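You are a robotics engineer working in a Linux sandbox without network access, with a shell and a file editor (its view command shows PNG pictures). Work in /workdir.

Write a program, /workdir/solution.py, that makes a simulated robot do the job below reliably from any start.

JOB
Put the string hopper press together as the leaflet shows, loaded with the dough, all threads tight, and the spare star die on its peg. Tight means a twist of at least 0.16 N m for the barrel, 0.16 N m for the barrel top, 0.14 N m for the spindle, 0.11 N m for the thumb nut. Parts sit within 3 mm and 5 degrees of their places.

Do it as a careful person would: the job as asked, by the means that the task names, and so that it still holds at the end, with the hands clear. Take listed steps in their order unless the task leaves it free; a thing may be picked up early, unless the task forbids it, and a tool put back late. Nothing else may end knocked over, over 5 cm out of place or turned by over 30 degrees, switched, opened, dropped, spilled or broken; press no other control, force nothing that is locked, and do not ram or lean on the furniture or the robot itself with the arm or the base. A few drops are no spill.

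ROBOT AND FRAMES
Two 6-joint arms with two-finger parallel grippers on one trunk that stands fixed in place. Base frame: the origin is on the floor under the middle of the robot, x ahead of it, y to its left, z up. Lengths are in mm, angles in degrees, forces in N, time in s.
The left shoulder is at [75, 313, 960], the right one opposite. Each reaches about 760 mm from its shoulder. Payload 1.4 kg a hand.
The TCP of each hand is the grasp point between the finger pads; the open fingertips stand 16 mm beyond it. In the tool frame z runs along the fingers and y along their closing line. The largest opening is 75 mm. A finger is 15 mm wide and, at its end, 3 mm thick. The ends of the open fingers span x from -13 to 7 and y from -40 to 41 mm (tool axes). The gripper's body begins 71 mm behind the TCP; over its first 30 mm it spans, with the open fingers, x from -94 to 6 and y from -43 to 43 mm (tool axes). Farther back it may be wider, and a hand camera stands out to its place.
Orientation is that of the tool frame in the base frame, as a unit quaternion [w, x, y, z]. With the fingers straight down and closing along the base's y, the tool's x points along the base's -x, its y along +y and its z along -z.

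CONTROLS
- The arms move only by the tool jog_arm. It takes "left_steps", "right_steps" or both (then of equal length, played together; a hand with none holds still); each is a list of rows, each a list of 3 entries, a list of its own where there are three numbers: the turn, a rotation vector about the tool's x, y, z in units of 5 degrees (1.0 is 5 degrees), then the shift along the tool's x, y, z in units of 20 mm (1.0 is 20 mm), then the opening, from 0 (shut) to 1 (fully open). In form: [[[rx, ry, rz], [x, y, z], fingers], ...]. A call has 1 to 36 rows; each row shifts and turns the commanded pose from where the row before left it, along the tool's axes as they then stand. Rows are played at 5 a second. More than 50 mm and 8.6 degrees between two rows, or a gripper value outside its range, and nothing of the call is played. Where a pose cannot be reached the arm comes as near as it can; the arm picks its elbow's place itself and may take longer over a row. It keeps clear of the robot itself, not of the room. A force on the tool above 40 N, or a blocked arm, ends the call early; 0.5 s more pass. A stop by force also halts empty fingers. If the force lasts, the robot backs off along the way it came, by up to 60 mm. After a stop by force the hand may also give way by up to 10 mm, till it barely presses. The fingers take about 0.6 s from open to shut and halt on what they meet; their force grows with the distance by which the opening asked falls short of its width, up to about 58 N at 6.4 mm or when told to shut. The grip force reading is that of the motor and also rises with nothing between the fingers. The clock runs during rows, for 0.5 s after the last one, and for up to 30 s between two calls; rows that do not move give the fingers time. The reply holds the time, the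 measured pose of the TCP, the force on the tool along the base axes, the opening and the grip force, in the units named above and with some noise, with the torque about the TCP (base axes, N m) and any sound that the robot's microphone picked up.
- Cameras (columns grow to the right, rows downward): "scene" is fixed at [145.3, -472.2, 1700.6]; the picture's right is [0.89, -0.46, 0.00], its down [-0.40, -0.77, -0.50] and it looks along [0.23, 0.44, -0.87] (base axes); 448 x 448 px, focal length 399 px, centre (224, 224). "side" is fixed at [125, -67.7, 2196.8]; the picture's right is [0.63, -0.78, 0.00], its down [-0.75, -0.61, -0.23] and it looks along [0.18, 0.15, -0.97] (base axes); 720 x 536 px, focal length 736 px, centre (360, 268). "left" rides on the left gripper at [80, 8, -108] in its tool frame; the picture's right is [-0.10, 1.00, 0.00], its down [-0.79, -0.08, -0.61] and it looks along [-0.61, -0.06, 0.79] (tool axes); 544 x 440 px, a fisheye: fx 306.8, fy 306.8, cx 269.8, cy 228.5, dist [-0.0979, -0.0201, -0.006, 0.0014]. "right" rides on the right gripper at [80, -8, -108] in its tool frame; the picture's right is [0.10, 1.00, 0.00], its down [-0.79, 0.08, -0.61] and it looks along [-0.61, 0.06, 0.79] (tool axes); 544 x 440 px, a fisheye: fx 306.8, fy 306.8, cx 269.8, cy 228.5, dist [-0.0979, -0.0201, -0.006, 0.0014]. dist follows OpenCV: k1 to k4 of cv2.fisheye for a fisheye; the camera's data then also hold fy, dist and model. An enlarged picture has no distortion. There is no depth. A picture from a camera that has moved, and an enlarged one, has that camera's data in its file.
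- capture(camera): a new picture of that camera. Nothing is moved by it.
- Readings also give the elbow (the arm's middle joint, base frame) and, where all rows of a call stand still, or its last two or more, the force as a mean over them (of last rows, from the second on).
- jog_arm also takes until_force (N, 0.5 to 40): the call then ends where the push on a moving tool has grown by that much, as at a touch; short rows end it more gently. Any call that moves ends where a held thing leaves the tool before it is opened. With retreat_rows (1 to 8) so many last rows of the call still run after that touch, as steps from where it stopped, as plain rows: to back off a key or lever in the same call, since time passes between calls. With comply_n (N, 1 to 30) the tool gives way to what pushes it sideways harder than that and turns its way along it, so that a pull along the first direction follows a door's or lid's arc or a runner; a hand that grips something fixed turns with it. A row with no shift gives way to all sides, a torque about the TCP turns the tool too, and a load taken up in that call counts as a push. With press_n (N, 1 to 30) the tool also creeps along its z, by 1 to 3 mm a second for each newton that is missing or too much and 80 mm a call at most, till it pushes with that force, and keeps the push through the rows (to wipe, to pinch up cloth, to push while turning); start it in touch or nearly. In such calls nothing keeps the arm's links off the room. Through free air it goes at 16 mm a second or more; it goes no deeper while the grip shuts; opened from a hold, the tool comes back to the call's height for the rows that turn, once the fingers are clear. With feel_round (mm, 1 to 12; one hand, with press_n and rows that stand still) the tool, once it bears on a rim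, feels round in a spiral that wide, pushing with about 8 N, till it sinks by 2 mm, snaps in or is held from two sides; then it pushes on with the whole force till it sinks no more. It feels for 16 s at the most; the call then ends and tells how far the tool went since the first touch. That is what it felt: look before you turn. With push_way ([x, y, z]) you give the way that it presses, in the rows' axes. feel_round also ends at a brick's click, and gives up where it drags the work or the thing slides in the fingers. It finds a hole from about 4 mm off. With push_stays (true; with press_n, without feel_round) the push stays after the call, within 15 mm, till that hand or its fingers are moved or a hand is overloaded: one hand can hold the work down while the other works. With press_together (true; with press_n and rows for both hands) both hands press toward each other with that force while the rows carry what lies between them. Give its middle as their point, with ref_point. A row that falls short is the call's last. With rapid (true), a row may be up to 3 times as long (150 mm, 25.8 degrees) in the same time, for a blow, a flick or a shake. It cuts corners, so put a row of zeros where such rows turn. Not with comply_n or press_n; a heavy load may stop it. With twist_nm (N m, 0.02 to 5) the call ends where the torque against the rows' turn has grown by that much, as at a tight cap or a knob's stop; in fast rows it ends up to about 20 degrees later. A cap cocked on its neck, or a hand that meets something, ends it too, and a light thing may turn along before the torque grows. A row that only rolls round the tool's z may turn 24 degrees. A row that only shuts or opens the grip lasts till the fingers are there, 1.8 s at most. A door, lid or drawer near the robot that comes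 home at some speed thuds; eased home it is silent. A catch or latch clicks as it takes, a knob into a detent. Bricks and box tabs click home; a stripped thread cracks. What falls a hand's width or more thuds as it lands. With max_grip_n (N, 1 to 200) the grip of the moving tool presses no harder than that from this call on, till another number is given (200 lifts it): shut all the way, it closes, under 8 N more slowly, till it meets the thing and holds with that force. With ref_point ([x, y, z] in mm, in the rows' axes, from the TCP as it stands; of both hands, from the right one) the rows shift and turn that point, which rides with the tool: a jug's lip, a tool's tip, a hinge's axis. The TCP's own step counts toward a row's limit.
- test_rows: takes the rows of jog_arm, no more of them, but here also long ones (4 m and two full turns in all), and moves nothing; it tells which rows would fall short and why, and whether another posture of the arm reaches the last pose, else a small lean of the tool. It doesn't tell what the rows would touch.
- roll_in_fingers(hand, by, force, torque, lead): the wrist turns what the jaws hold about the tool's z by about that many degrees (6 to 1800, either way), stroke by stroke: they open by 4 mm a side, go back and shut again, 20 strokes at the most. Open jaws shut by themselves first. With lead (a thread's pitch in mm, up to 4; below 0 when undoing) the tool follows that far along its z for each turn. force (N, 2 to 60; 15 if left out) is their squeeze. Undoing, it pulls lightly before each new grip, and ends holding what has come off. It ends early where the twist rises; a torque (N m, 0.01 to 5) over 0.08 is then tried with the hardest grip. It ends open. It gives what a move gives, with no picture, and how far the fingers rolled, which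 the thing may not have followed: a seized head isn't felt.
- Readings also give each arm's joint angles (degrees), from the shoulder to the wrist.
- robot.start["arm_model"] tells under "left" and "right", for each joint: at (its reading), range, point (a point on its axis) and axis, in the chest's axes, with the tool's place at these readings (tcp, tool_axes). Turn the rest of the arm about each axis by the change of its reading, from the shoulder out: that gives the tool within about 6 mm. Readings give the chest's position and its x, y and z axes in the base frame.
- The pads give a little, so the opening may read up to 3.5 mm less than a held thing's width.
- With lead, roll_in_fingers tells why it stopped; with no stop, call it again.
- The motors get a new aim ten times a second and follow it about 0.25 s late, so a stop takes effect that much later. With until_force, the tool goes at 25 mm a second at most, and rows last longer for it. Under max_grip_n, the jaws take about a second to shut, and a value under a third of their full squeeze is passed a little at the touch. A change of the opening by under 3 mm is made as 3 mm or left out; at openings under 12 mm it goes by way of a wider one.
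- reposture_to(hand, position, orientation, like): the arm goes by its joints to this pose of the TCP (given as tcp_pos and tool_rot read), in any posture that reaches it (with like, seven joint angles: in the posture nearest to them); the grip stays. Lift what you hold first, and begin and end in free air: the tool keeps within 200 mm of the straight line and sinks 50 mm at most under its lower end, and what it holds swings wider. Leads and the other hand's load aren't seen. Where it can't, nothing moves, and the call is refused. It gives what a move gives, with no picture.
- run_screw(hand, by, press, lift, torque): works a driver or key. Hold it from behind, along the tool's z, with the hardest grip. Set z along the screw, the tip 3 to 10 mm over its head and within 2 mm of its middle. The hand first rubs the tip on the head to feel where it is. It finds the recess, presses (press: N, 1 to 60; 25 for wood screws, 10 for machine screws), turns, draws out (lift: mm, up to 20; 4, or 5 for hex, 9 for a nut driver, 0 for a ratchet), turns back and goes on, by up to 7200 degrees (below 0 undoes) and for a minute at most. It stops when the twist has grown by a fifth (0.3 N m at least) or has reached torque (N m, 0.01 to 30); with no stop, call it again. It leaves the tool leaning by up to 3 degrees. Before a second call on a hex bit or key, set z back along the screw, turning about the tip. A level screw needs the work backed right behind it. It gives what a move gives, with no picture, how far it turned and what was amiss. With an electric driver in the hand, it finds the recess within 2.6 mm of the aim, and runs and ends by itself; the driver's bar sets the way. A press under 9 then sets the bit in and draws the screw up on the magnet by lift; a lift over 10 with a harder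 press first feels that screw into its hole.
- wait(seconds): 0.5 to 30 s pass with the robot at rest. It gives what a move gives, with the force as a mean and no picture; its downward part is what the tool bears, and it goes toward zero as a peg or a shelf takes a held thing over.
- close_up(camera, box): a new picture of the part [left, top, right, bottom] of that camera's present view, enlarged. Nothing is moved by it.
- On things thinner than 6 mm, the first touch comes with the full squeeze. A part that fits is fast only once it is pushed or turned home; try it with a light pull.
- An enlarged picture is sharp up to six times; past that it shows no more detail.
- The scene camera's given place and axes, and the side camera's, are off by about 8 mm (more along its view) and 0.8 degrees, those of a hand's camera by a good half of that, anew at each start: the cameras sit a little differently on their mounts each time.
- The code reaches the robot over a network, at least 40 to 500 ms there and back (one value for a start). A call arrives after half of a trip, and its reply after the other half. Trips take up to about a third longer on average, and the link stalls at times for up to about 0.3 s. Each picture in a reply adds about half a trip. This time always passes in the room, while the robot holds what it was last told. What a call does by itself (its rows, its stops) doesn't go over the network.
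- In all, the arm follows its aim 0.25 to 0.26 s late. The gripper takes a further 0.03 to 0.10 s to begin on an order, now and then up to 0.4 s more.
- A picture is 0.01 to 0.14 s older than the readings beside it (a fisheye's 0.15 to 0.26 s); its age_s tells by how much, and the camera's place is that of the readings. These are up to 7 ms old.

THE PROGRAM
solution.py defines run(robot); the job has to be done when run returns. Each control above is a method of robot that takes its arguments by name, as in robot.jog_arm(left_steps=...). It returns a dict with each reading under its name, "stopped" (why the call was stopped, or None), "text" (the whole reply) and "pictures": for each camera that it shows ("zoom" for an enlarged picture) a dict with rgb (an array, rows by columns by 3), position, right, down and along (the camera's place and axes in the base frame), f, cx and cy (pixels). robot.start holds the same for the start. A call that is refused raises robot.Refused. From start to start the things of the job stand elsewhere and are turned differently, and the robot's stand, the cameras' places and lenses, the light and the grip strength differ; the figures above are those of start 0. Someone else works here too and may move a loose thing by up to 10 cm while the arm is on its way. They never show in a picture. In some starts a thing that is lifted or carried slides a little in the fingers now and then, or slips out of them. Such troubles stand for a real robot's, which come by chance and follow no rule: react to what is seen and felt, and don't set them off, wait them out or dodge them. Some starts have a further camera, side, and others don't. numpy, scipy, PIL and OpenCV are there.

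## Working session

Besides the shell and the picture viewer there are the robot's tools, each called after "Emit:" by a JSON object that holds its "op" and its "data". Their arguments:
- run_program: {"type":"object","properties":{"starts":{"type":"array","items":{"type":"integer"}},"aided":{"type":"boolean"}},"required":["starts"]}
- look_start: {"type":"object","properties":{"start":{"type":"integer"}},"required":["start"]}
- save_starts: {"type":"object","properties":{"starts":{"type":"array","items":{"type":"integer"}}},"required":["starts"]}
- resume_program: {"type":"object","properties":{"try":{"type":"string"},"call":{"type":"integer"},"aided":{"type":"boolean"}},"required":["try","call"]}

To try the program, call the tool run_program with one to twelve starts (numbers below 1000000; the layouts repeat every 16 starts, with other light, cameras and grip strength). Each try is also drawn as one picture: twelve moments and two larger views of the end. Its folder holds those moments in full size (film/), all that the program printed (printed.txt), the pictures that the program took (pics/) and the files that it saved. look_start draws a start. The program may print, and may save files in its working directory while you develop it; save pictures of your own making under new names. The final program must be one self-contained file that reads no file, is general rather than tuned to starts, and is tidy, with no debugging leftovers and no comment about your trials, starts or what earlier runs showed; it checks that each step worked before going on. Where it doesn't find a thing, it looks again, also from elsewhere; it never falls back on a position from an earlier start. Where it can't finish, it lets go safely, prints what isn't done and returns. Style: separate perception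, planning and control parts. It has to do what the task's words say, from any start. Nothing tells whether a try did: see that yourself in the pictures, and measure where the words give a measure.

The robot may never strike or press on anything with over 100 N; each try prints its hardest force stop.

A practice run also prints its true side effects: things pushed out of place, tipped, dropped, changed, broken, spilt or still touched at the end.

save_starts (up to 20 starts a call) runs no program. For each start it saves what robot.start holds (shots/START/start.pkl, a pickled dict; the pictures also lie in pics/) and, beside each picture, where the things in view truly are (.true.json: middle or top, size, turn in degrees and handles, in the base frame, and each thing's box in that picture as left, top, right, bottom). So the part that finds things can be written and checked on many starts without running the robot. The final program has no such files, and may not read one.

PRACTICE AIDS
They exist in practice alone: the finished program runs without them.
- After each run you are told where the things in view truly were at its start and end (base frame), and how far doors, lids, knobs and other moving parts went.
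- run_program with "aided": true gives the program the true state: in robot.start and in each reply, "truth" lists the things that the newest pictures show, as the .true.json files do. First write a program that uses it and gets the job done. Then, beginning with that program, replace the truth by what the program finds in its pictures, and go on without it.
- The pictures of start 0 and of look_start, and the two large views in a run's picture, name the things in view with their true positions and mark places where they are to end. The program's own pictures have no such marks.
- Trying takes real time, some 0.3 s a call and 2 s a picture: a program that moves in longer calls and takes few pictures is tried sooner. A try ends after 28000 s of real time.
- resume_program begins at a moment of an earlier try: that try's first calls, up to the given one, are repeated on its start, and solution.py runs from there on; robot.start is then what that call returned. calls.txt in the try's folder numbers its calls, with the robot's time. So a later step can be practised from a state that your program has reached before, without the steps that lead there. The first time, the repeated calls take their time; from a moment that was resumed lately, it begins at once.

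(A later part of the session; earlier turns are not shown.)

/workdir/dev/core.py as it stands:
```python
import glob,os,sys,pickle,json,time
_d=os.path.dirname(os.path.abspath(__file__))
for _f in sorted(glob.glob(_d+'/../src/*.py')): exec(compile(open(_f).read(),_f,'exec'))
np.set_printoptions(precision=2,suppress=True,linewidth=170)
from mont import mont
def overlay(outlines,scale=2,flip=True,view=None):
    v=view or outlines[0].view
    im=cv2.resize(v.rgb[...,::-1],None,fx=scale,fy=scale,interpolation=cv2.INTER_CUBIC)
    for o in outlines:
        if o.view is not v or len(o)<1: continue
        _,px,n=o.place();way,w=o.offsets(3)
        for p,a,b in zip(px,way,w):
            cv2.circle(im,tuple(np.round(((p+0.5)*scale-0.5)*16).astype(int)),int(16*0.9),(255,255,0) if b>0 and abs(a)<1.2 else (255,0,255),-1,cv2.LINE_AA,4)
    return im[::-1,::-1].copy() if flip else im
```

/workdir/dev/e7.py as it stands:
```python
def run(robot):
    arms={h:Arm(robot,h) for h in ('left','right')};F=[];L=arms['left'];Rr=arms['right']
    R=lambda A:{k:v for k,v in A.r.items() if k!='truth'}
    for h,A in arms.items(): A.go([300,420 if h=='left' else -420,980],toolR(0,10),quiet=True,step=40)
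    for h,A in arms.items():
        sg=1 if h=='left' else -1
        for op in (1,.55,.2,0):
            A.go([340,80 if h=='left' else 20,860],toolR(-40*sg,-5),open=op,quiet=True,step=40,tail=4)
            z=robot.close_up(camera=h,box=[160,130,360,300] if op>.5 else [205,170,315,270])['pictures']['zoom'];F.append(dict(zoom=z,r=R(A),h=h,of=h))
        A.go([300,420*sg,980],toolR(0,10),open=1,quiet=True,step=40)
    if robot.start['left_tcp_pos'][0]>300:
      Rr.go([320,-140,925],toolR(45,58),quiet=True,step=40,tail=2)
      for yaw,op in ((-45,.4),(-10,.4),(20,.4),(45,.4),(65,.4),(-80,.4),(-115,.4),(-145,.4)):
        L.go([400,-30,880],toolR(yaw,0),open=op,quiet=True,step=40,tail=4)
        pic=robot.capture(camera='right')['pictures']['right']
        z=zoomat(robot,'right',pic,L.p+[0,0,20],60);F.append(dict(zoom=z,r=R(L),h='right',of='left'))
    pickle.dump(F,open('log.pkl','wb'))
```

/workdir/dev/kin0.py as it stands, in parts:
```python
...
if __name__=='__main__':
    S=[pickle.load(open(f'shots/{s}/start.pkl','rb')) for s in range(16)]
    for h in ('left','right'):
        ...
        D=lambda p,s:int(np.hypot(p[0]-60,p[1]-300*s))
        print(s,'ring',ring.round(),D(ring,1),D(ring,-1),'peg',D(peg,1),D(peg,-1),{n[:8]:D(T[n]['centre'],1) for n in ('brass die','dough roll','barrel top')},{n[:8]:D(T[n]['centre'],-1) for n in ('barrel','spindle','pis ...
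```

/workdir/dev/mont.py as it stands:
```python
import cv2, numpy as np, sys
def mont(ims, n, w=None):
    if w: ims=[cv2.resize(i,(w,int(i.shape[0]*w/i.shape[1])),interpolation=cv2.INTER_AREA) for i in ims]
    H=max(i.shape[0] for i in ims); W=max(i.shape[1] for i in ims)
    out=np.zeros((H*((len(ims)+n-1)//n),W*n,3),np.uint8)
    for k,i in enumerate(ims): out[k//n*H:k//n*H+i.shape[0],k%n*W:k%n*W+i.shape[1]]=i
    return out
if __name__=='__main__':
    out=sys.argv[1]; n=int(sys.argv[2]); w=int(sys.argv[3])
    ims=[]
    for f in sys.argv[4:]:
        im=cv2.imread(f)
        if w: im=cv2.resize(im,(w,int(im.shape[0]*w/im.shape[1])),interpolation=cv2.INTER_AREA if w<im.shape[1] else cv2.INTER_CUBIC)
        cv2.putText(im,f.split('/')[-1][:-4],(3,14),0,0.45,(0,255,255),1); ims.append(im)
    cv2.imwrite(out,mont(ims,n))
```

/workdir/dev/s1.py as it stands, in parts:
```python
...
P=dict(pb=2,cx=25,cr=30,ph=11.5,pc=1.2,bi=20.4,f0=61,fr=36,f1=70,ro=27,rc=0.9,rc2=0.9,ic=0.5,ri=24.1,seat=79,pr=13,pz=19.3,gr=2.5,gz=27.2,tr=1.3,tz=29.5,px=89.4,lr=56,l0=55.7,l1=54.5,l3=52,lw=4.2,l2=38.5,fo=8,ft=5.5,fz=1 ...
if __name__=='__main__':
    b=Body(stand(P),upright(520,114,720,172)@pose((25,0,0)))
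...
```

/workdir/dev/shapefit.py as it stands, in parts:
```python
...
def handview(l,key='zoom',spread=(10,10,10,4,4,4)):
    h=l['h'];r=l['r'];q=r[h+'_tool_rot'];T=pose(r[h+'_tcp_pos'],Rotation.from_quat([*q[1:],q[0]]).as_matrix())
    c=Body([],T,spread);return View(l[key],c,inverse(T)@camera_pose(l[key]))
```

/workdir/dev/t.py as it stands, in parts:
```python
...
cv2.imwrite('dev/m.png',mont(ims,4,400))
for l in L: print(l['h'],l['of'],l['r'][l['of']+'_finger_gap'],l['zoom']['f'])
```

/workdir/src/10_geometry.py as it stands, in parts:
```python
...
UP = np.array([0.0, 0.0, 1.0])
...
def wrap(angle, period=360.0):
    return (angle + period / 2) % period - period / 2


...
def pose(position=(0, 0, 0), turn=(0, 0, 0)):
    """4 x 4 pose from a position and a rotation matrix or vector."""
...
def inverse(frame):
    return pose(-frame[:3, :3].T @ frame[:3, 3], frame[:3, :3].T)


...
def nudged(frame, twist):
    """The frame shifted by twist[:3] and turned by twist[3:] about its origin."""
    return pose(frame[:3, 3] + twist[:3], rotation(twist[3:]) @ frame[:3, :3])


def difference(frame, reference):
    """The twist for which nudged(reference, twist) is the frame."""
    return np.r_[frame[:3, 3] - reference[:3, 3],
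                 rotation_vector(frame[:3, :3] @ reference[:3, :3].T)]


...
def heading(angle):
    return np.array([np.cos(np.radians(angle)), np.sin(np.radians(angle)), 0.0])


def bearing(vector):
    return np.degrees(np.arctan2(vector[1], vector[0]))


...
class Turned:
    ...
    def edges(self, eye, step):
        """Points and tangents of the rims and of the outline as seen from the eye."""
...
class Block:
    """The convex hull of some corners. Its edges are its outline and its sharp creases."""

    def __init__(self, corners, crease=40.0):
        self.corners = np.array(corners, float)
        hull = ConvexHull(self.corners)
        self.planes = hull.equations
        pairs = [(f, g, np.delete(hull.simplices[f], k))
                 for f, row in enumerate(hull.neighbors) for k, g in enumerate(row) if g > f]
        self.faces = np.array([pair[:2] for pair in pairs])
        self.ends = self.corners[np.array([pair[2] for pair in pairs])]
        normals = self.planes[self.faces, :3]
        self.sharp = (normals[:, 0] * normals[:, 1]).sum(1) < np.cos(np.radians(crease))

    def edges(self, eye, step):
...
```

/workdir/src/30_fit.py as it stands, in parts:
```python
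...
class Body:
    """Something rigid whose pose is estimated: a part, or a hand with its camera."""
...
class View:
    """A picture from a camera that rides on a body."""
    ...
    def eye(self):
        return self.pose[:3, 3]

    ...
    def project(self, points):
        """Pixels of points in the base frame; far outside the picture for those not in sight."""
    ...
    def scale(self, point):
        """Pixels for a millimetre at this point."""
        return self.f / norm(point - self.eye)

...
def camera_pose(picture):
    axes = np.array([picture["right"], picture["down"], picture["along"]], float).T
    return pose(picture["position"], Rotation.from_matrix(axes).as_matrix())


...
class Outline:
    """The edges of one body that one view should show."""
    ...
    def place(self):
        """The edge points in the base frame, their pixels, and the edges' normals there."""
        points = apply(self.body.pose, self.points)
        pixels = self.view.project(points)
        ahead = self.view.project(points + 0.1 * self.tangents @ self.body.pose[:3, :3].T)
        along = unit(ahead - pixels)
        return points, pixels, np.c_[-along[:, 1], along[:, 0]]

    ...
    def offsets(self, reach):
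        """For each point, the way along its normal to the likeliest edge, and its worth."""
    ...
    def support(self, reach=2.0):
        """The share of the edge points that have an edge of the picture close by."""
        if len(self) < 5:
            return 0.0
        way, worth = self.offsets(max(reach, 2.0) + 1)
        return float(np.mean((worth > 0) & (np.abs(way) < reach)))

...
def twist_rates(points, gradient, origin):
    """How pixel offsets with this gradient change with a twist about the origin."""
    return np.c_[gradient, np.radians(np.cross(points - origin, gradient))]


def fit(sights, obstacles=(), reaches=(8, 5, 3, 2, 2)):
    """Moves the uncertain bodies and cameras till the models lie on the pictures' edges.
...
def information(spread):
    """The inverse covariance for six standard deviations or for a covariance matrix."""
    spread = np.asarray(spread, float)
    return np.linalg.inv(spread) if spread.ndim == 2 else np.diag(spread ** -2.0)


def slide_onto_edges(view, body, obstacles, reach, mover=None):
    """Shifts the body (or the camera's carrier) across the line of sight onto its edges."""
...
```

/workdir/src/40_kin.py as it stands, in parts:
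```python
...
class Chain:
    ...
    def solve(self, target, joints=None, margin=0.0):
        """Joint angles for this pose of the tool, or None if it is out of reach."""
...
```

View /workdir/dev/m.png

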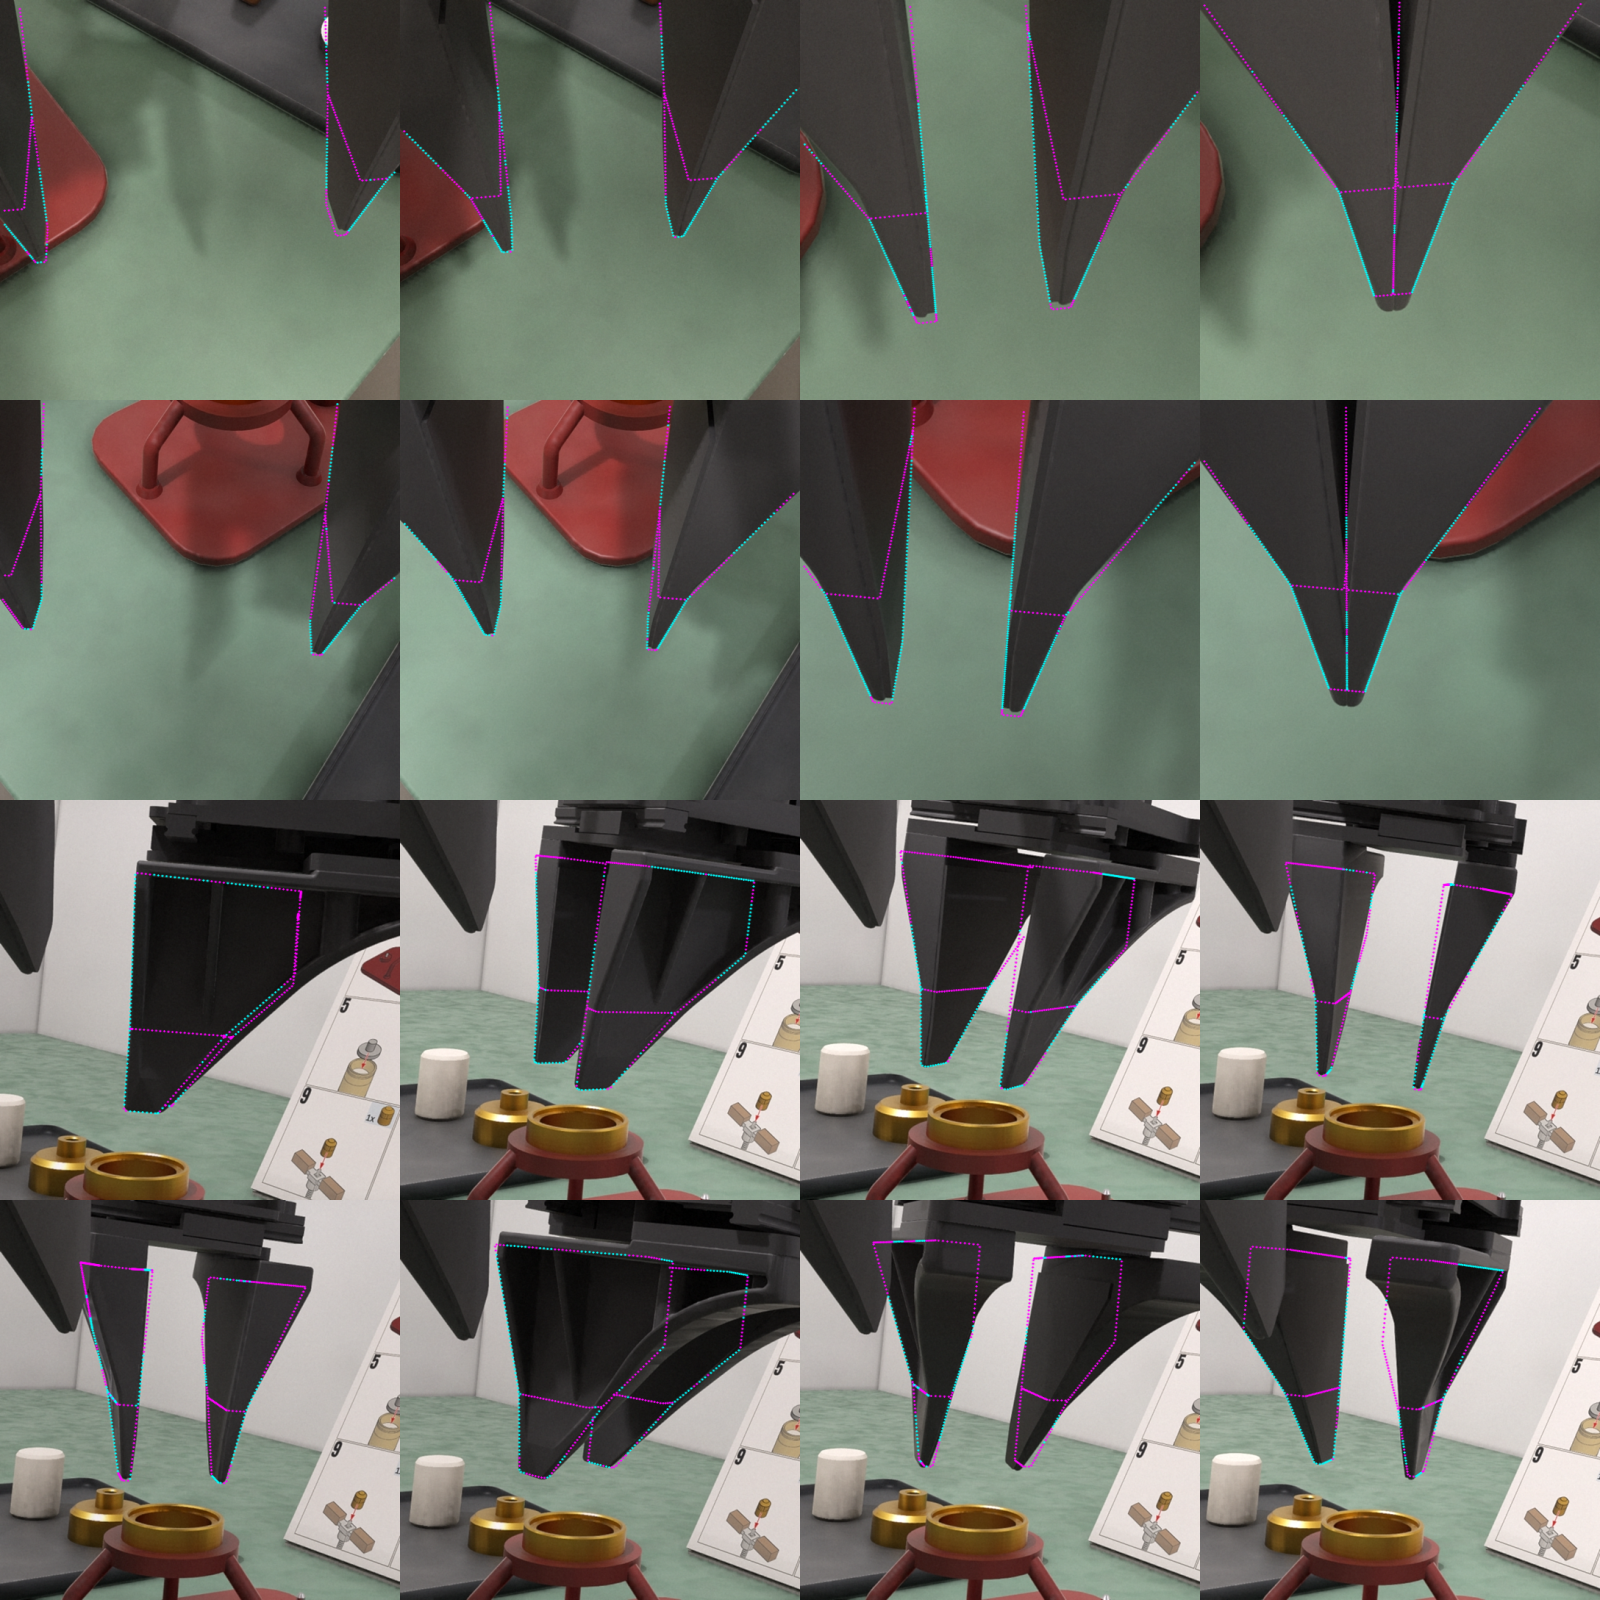

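```bash
cd /workdir && python3 - <<'E'
import re
s=open('src/10_geometry.py').read()
s=s.replace('''    """The convex hull of some corners. Its edges are its outline and its sharp creases."""

    def __init__(self, corners, crease=40.0):''','''    """The convex hull of some corners. Its edges are its outline and its sharp creases.

    seams are heights at which it goes on in another block, without an edge.
    """

    def __init__(self, corners, crease=40.0, seams=()):''')
s=s.replace('''        self.faces = np.array([pair[:2] for pair in pairs])''','''        pairs = [pair for pair in pairs
                 if not any((self.corners[pair[2], 2] == z).all() for z in seams)]
        self.faces = np.array([pair[:2] for pair in pairs])''')
open('src/10_geometry.py','w').write(s)
E
cat > dev/f1.py <<'E'
from shapefit import *
from scipy.spatial import cKDTree
def G(P): return type('o',(),P)
def fingers(P,gap):
    g=G(P);out=[]
    def section(z,x0,t,tb,s):
        yi=gap/2+g.y0+g.ys*(16-z)/70;x1=g.x1+g.xs*(16-z)/70
        return [(x1,s*yi,z),(x0,s*yi,z),(x1,s*(yi+t),z),(x0,s*(yi+tb),z)]
    for s in (-1,1):
        a=section(g.zt,g.x0,g.t0,g.t0,s);b=section(g.zk,g.xk,g.tk,g.tkb,s);c=section(-32,g.xm,g.tm,g.tmb,s)
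        out+=[Block(a+b,170,(g.zk,)),Block(b+c,170,(g.zk,-32))]
    return out
P=dict(zt=16,x0=-4,x1=6,xs=0,y0=0,ys=1,t0=2.5,zk=-8,xk=-24,tk=6.5,tkb=7,xm=-50,tm=15,tmb=14)
def tool(r,h):
    q=r[h+'_tool_rot'];return pose(r[h+'_tcp_pos'],Rotation.from_quat([*q[1:],q[0]]).as_matrix())
if __name__=='__main__':
    V=[];C={}
    for s in (0,2):
      for l in pickle.load(open(f'runs/010_start{s}/log.pkl','rb')):
        h,of,r=l['h'],l['of'],l['r'];m=inverse(tool(r,of))@camera_pose(l['zoom'])
        if h==of:
            if (s,h) not in C: C[s,h]=Body([],m,(2.5,2.5,2.5,.3,.3,.3))
            c=C[s,h]
        else: c=Body([],m,(20,20,20,4,4,4))
        v=View(l['zoom'],c);v.gap=r[of+'_finger_gap'];v.own=h==of;V.append(v)
    for s in range(16):
        st=pickle.load(open(f'shots/{s}/start.pkl','rb'))
        for h in ('left','right'):
            v=View(st['pictures'][h],Body([],inverse(tool(st,h))@camera_pose(st['pictures'][h]),(2.5,2.5,2.5,.3,.3,.3)));v.gap=st[h+'_finger_gap'];v.own=2;V.append(v)
    carriers=list(dict.fromkeys(v.carrier for v in V))
    for c in carriers:
        vs=[v for v in V if v.carrier is c];bs=[Body(fingers(P,v.gap),np.eye(4)) for v in vs]
        slide_onto_edges(vs[0],bs[0],[],{0:140,1:50,2:14}[int(vs[0].own)],c)
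        for v,b in zip(vs,bs):b.solo=1
        for v,b in zip(vs,bs): fit([(v,b)],reaches=(10,6,4) if v.own!=2 else (4,3))
    free=[k for k in P if k!='zt'];p0=dict(P)
    for reach in (14,14,10,10,8,6,6,4,4,3,3,3):
        n=len(free);N=n+6*len(carriers);H=np.zeros((N,N));g=np.zeros(N);outs=[]
        for i,k in enumerate(free):H[i,i]+=2.**-2;g[i]+=(p0[k]-P[k])/2.**2
        for ci,c in enumerate(carriers):
            s=slice(n+6*ci,n+6*ci+6);W=information(c.spread);H[s,s]+=W;g[s]+=W@difference(c.prior,c.pose)
        for v in V:
            ci=carriers.index(v.carrier);s=slice(n+6*ci,n+6*ci+6);b=Body(fingers(P,v.gap),np.eye(4));o=Outline(v,b,[]);outs.append(o)
            rc=reach if v.own!=2 else min(reach,3)
            pts,px,nr=o.place();way,w=o.offsets(rc)
            grad=np.stack([((v.project(pts+0.05*a)-px)*nr).sum(1) for a in np.eye(3)],1)/0.05
            J=np.zeros((len(pts),N));J[:,s]=-twist_rates(pts,grad,v.carrier.position);step=max(5/v.scale(b.position),0.5)
            for i,k in enumerate(free):
                Q=dict(P);Q[k]+=1e-4;B=np.vstack([sh.edges(v.eye,step)[0] for sh in fingers(Q,v.gap)]);d,j=cKDTree(B).query(o.points)
                J[:,i]=((B[j]-o.points)/1e-4*(d<1e-3)[:,None]*grad).sum(1)
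            wt=w/(1+(3*way/rc)**2)**2/1.2**2*(0.3 if not v.own else 1)
            H+=J.T@(J*wt[:,None]);g+=J.T@(way*wt)
        d=np.linalg.solve(H,g);Cv=np.linalg.inv(H)
        for i,k in enumerate(free):P[k]+=d[i]
        for ci,c in enumerate(carriers):c.pose=nudged(c.pose,d[n+6*ci:n+6*ci+6])
    print(' '.join(f'{k}={P[k]:.2f}({Cv[i,i]**.5:.2f})' for i,k in enumerate(free)))
    print(np.array([o.support(1.5) for o in outs]))
    D=np.array([difference(c.pose,c.prior) for c in carriers if c.spread[0]<10]);print(D[:4],'\n',D[4:].mean(0),D[4:].std(0))
    cv2.imwrite('dev/m.png',mont([overlay([o],1) for o in outs[:12]],4,400))
E
time python3 dev/f1.py
```

```text
x0=-5.34(0.41) x1=6.31(0.40) xs=1.39(0.22) y0=-0.02(0.01) ys=1.33(0.04) t0=2.93(0.03) zk=-10.57(0.19) xk=-27.50(0.42) tk=6.90(0.04) tkb=7.10(0.19) xm=-41.87(0.44) tm=14.16(0.11) tmb=17.01(0.33)
[0.94 0.9  0.71 0.1  0.99 0.88 0.72 0.22 0.77 0.74 0.79 0.89 0.82 0.79 0.81 0.85 0.98 0.85 0.73 0.12 0.99 0.82 0.77 0.23 0.97 1.   0.93 0.96 1.   0.59 1.   0.55 0.97
 0.81 0.51 1.   0.61 0.98 0.98 0.58 0.63 0.96 0.43 0.69 0.97 0.79 0.73 0.99 0.91 0.94 0.93 0.94 0.91 0.99 0.91 0.62]
[[-2.32  2.57  2.61 -0.4  -0.55  0.18]
 [ 2.85 -1.8  -5.23  0.29 -0.12  0.11]
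 [ 0.59  2.22  0.54 -0.22 -0.03  0.08]
 [-4.27  1.11  1.03 -0.34 -0.51 -0.57]] 
 [-0.08  0.73  0.5  -0.04  0.05 -0.01] [2.84 2.94 1.97 0.17 0.11 0.12]
real	0m14.793s
user	0m26.932s
sys	0m0.610s
```

View /workdir/dev/m.png

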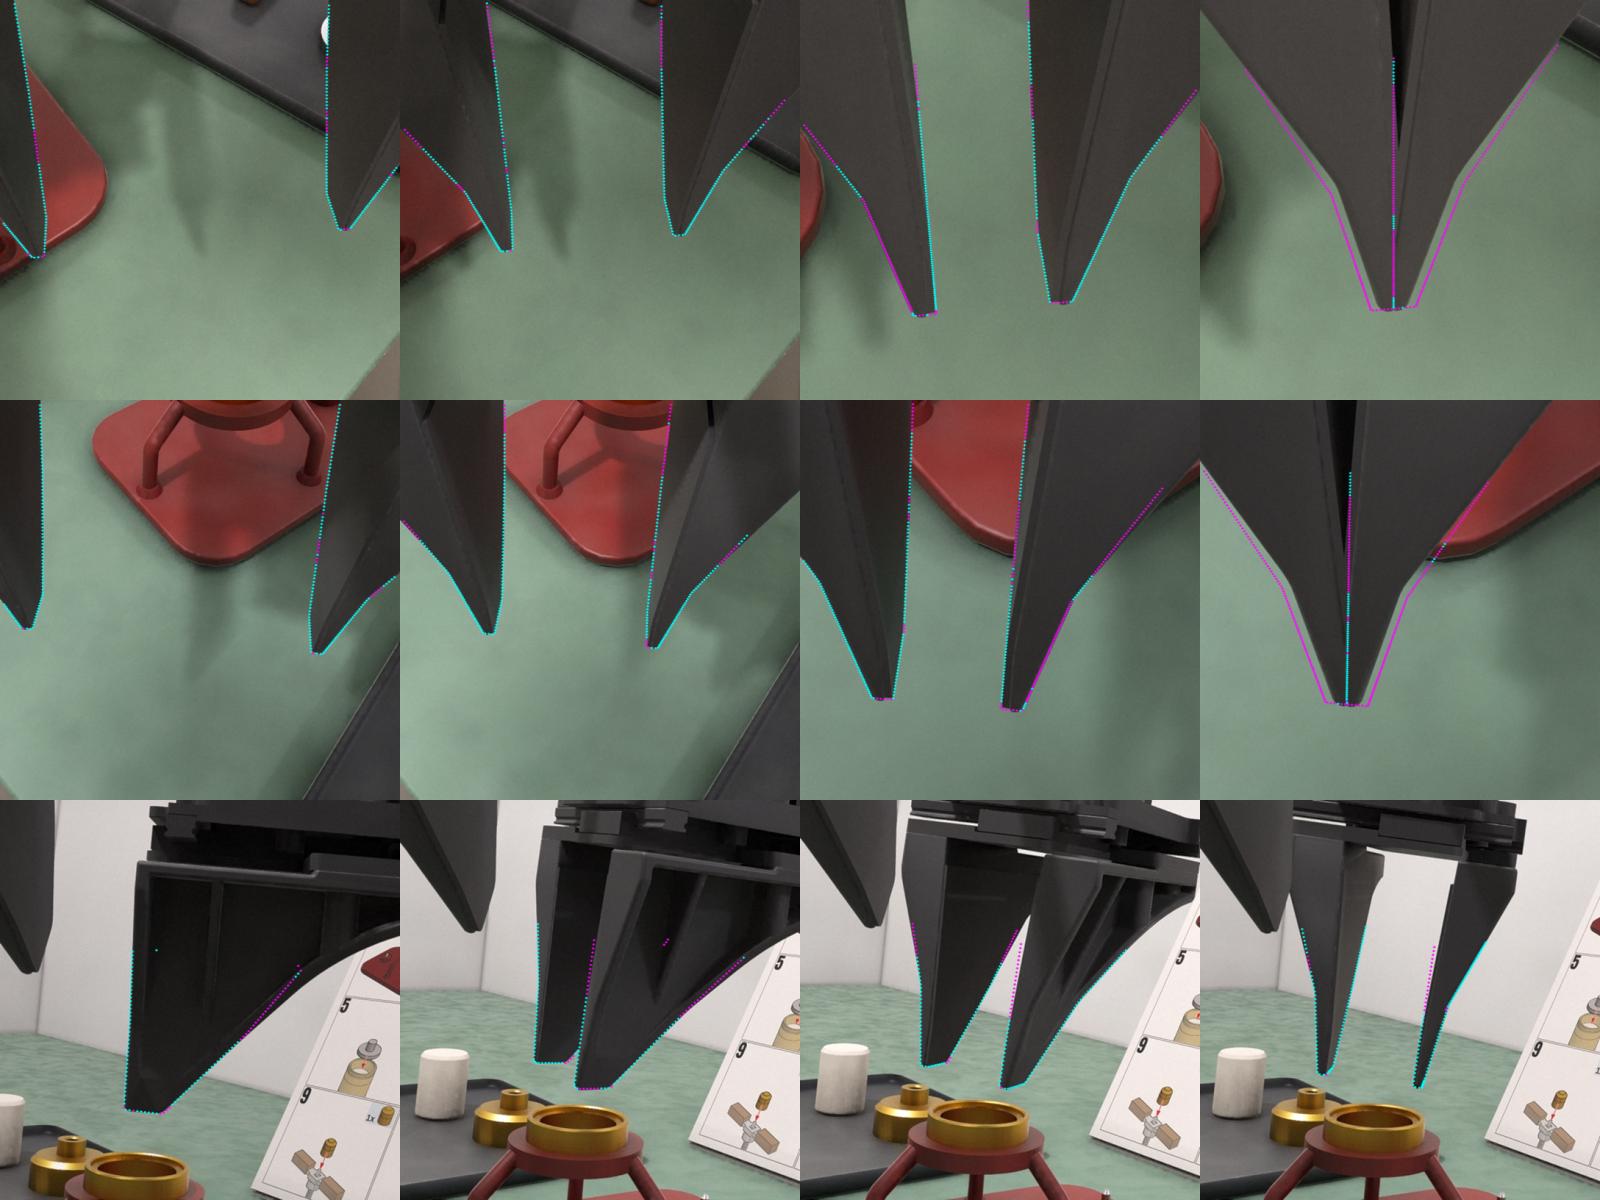

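```bash
cd /workdir && sed -i "s/        h,of,r=l\['h'\],l\['of'\],l\['r'\];m=/        if l['r'][l['of']+'_finger_gap']<5: continue\n        h,of,r=l['h'],l['of'],l['r'];m=/" dev/f1.py && sed -i "s/def section(z,x0,t,tb,s):/def section(z,x0,t,tb,s,xo=None):/; s/(x0,s\*(yi+tb),z)\]/(x0 if xo is None else xo,s*(yi+tb),z)]/; s/c=section(-32,g.xm,g.tm,g.tmb,s)/c=section(-32,g.xm,g.tm,g.tmb,s,g.xo)/; s/xm=-50,tm=15/xm=-48,xo=-52,tm=15/; s/ys=1,/ys=1.5,/" dev/f1.py && python3 dev/f1.py
```

```text
x0=-5.30(0.41) x1=6.57(0.40) xs=-0.31(0.21) y0=-0.04(0.01) ys=1.72(0.06) t0=2.96(0.03) zk=-10.65(0.15) xk=-28.13(0.41) tk=7.14(0.04) tkb=7.04(0.17) xm=-42.68(0.45) xo=-48.70(0.72) tm=15.63(0.12) tmb=14.65(0.40)
[0.94 0.95 0.79 1.   0.94 0.88 0.88 0.94 0.91 0.93 0.94 0.83 0.94 0.94 0.99 0.94 0.81 0.99 0.97 0.83 0.97 1.   0.93 0.95 1.   0.59 1.   0.56 0.98 0.81 0.5  1.   0.92
 0.99 1.   0.59 0.62 0.96 0.9  0.71 0.97 0.81 0.71 0.99 0.92 0.95 0.96 0.95 0.5  1.   0.93 0.6 ]
[[-2.11  3.06  2.96 -0.19 -0.56  0.23]
 [ 2.93 -1.81 -5.06  0.22 -0.07  0.19]
 [ 0.45  2.2   0.47 -0.16  0.16 -0.02]
 [-4.25  1.31  1.12 -0.29 -0.43 -0.51]] 
 [-0.1   0.7   0.79 -0.05  0.05 -0.01] [2.76 3.02 2.68 0.17 0.11 0.12]
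```

```bash
cd /workdir && cat > dev/t.py <<'E'
from core import *
ims=[]
for s in range(16):
    st=pickle.load(open(f'shots/{s}/start.pkl','rb'))
    T={}
    for f in glob.glob(f'shots/{s}/pics/*.true.json'):
        d=json.load(open(f))
        for t in (d if isinstance(d,list) else d['things']): T[(t['name'],tuple(t.get('centre',t.get('middle',[0]))))]=t
    if s==0: print(list(T.values())[:3])
    if s<12: ims+=[st['pictures']['left' if s%2 else 'right']['rgb'][::-1,::-1,::-1].copy()]
cv2.imwrite('dev/m.png',mont(ims,4,420))
E
python3 dev/t.py; ls shots/0 shots/0/pics
```

```text
[{'name': 'press stand', 'centre': [520.0, 114.0, 761.0], 'size': [184.0, 136.0, 82.0], 'yaw': 172.0, 'tilt': 0, 'foot_top_z': [720.0, 802.0], 'box': [24, 216, 88, 296]}, {'name': 'brass die', 'centre': [444.0, 320.0, 735.0], 'size': [47.0, 47.0, 3.0], 'yaw': -93.0, 'tilt': 0, 'foot_top_z': [734.0, 737.0], 'box': [102, 207, 131, 235]}, {'name': 'star die', 'centre': [449.0, 424.0, 735.0], 'size': [47.0, 47.0, 3.0], 'yaw': -93.0, 'tilt': 0, 'foot_top_z': [734.0, 737.0], 'box': [165, 205, 200, 234]}]
shots/0:
pics
start.pkl

shots/0/pics:
000_left.json
000_left.png
000_left.true.json
000_right.json
000_right.png
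000_right.true.json
000_scene.json
000_scene.png
000_scene.true.json
000_side.json
000_side.png
000_side.true.json
```

View /workdir/dev/m.png

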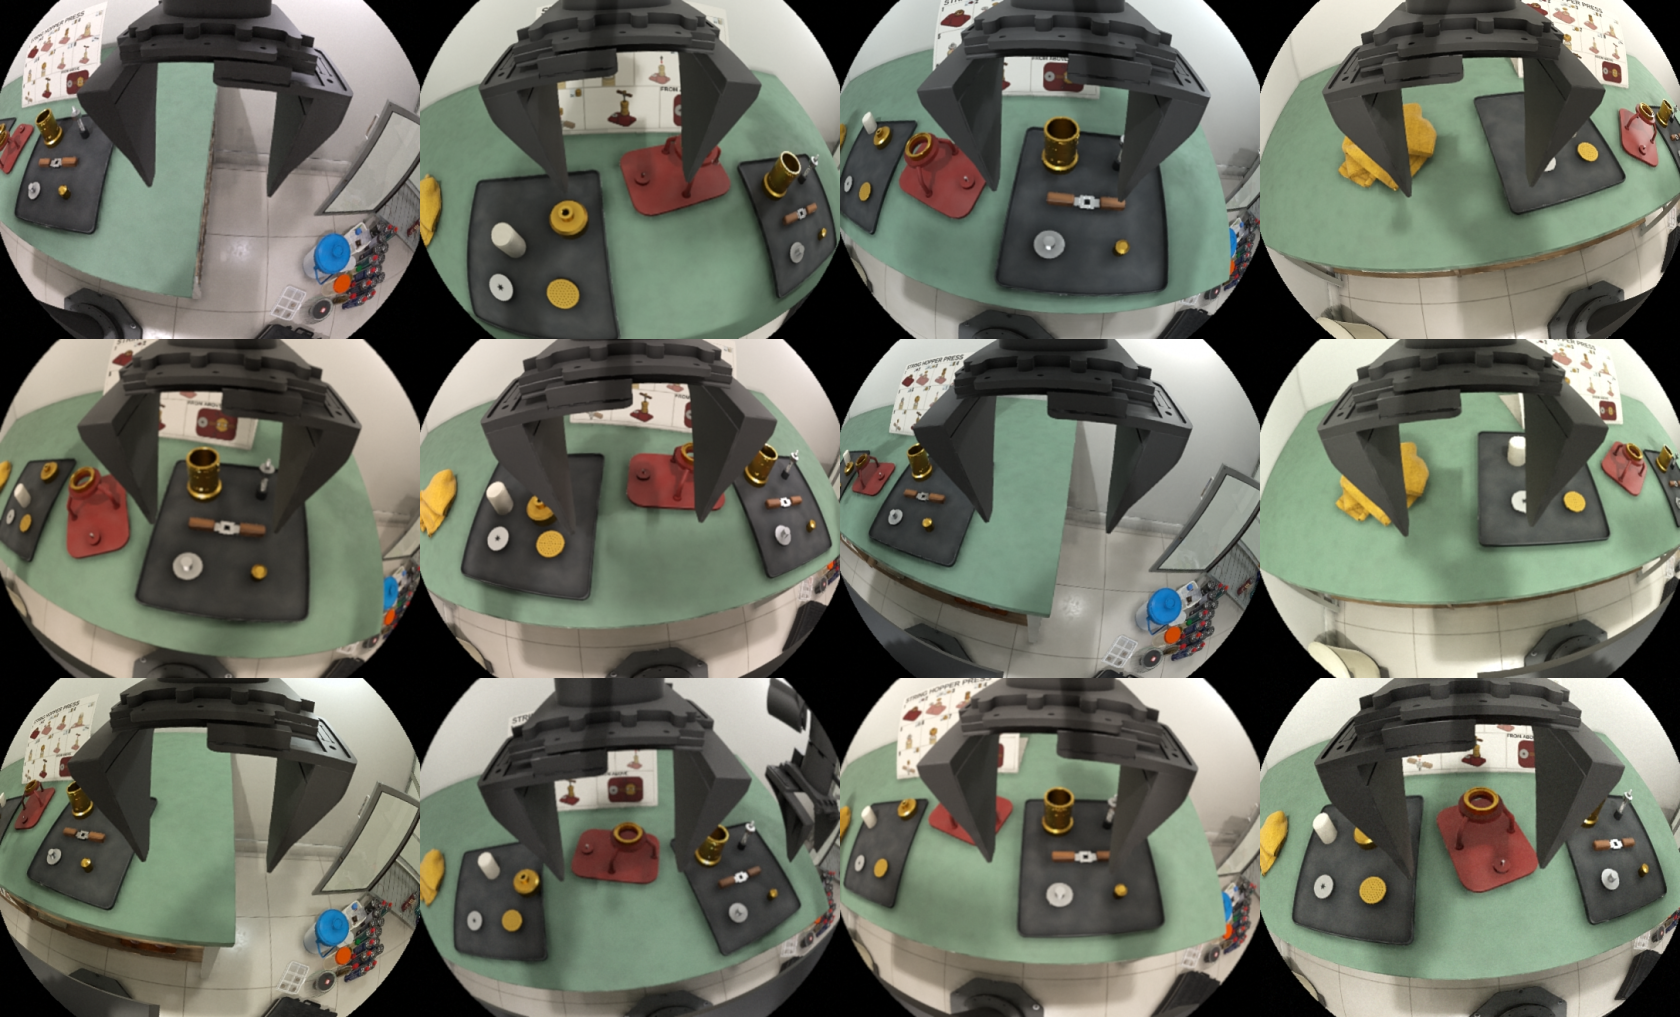

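```bash
cd /workdir && cat > dev/truth.py <<'E'
from core import *
def things(s,cam=None):
    T={}
    for f in glob.glob(f'shots/{s}/pics/000_{cam or "*"}.true.json'):
        d=json.load(open(f))
        for t in (d if isinstance(d,list) else d['things']):
            n=t['name']
            if n=='parts tray': n+=str(int(t['centre'][1]>50))
            T[n]=t
    return T
def start(s): return pickle.load(open(f'shots/{s}/start.pkl','rb'))
E
cat > dev/t.py <<'E'
from truth import *
S={}
for s in range(16):
    T=things(s);st=start(s);l=T['leaflet'];n=heading(l['yaw']+90) if l['size'][0]>l['size'][1] else heading(l['yaw'])
    n=n*np.sign(n[0]);front=np.dot(l['centre'],n)-min(l['size'][:2])/2;t=np.cross(UP,n)
    print(s,l['centre'][:2],int(bearing(n)),'trays',T['parts tray0']['centre'][:2],T['parts tray1']['centre'][:2],int(T['parts tray0']['yaw']),'stand',T['press stand']['centre'][:2],int(T['press stand']['yaw']),' gap to leaflet:',*[f"{k[:6]}:{front-np.dot(T[k]['centre'],n):.0f}/{np.dot(np.subtract(T[k]['centre'],l['centre']),t):.0f}" for k in ('press stand','barrel','barrel top','dough roll')])
    for cam in ('scene','left','right'):
        im=st['pictures'][cam]['rgb'];hsv=cv2.cvtColor(im.astype(np.float32)/255,cv2.COLOR_RGB2HSV)
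        for k,tt in things(s,cam).items():
            if 'box' in tt:
                a,b,c,d=tt['box'];p=hsv[int(b+(d-b)*.3):int(b+(d-b)*.7)+1,int(a+(c-a)*.3):int(a+(c-a)*.7)+1].reshape(-1,3)
                if len(p):S.setdefault(k,[]).append(np.median(np.c_[wrap(p[:,0]),p[:,1:]],0))
        g=hsv[(hsv[...,0]>70)&(hsv[...,0]<180)&(hsv[...,1]>.18)&(hsv[...,2]>.3)];S.setdefault('table',[]).append(np.median(g,0))
for k,v in S.items(): print(k.ljust(16),*[np.percentile(v,[10,50,90],0)[:,i] for i in range(3)])
E
python3 dev/t.py
```

```text
Traceback (most recent call last):
  File "/workdir/dev/t.py", line 4, in <module>
    T=things(s);st=start(s);l=T['leaflet'];n=heading(l['yaw']+90) if l['size'][0]>l['size'][1] else heading(l['yaw'])
                              ~^^^^^^^^^^^
KeyError: 'leaflet'
```

```bash
cd /workdir && python3 - <<'E'
s=open('dev/t.py').read()
s=s.replace("l=T['leaflet'];","l=T.get('leaflet',dict(centre=[0,0,0],yaw=90,size=[2,1,1]));")
open('dev/t.py','w').write(s)
E
python3 dev/t.py
```

```text
0 [0, 0] 0 trays [484.0, -162.0] [512.0, 376.0] -83 stand [520.0, 114.0] 172  gap to leaflet: press :-520/114 barrel:-556/-93 barrel:-590/335 dough :-570/418
1 [720.0, 109.0] -2 trays [380.0, -213.0] [374.0, 306.0] -88 stand [513.0, 50.0] -79  gap to leaflet: press :108/-66 barrel:157/-268 barrel:196/114 dough :245/206
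2 [0, 0] 0 trays [459.0, -218.0] [476.0, 311.0] -92 stand [490.0, 51.0] 75  gap to leaflet: press :-490/51 barrel:-542/-160 barrel:-564/277 dough :-604/370
3 [0, 0] 0 trays [512.0, -220.0] [556.0, 328.0] -88 stand [533.0, 50.0] -33  gap to leaflet: press :-534/50 barrel:-590/-157 barrel:-652/296 dough :-564/280
4 [0, 0] 0 trays [439.0, -114.0] [431.0, 412.0] -90 stand [437.0, 146.0] 25  gap to leaflet: press :-438/146 barrel:-520/-54 barrel:-526/357 dough :-430/410
5 [0, 0] 0 trays [461.0, -258.0] [482.0, 271.0] -89 stand [537.0, -7.0] -98  gap to leaflet: press :-538/-7 barrel:-540/-196 barrel:-482/238 dough :-499/330
6 [0, 0] 0 trays [469.0, -163.0] [477.0, 381.0] -88 stand [500.0, 110.0] 93  gap to leaflet: press :-500/110 barrel:-548/-101 barrel:-514/323 dough :-562/414
7 [0, 0] 0 trays [479.0, -274.0] [511.0, 276.0] -89 stand [548.0, -3.0] 130  gap to leaflet: press :-548/-3 barrel:-558/-213 barrel:-588/246 dough :-570/316
8 [0, 0] 0 trays [472.0, -208.0] [486.0, 325.0] -96 stand [573.0, 78.0] 6  gap to leaflet: press :-574/78 barrel:-558/-156 barrel:-518/359 dough :-610/389
9 [0, 0] 0 trays [418.0, -121.0] [427.0, 441.0] -81 stand [520.0, 152.0] -103  gap to leaflet: press :-520/152 barrel:-490/-49 barrel:-456/348 dough :-496/453
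10 [0, 0] 0 trays [477.0, -303.0] [480.0, 215.0] -88 stand [582.0, -41.0] -111  gap to leaflet: press :-582/-41 barrel:-556/-240 barrel:-590/141 dough :-556/287
11 [0, 0] 0 trays [487.0, -109.0] [480.0, 415.0] -89 stand [514.0, 171.0] 19  gap to leaflet: press :-514/171 barrel:-566/-47 barrel:-530/384 dough :-536/488
12 [0, 0] 0 trays [424.0, -218.0] [430.0, 315.0] -93 stand [497.0, 54.0] 124  gap to leaflet: press :-498/54 barrel:-508/-163 barrel:-485/255 dough :-524/376
13 [0, 0] 0 trays [405.0, -279.0] [437.0, 231.0] -92 stand [530.0, -40.0] 172  gap to leaflet: press :-530/-40 barrel:-488/-222 barrel:-544/153 dough :-471/288
14 [0, 0] 0 trays [474.0, -175.0] [502.0, 357.0] -89 stand [543.0, 121.0] -176  gap to leaflet: press :-544/121 barrel:-554/-114 barrel:-586/316 dough :-508/376
15 [0, 0] 0 trays [418.0, -222.0] [421.0, 329.0] -86 stand [529.0, 29.0] 8  gap to leaflet: press :-530/29 barrel:-494/-157 barrel:-477/270 dough :-465/353
press stand      [ 2.91  5.35 16.41] [0.13 0.56 0.61] [0.31 0.46 0.61]
brass die        [40.16 42.68 45.49] [0.64 0.68 0.7 ] [0.62 0.77 0.87]
star die         [30.   52.56 83.6 ] [0.03 0.06 0.15] [0.61 0.74 0.85]
dough roll       [34.79 47.26 57.27] [0.08 0.14 0.22] [0.54 0.66 0.82]
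piston           [ 0.   53.33 99.83] [0.02 0.05 0.14] [0.5  0.61 0.81]
cross handle     [ 8.57 34.15 69.14] [0.03 0.07 0.22] [0.37 0.55 0.71]
barrel           [36.16 40.   44.99] [0.75 0.79 0.85] [0.18 0.23 0.35]
barrel top       [37.82 40.65 42.5 ] [0.66 0.75 0.79] [0.47 0.65 0.74]
spindle          [ 26.6   69.47 114.57] [0.04 0.07 0.14] [0.27 0.4  0.65]
thumb nut        [39.81 42.63 49.88] [0.35 0.69 0.8 ] [0.27 0.57 0.79]
yellow t-shirt   [37.34 40.77 49.28] [0.11 0.73 0.76] [0.25 0.59 0.82]
parts tray1      [  3.18  51.82 106.  ] [0.04 0.09 0.19] [0.22 0.27 0.34]
parts tray0      [-140.   45.  120.] [0.03 0.06 0.14] [0.22 0.27 0.38]
table            [ 98.33 124.53 143.7 ] [0.19 0.19 0.22] [0.45 0.54 0.64]
leaflet          [40.46 48.   57.6 ] [0.05 0.08 0.09] [0.27 0.63 0.69]
```

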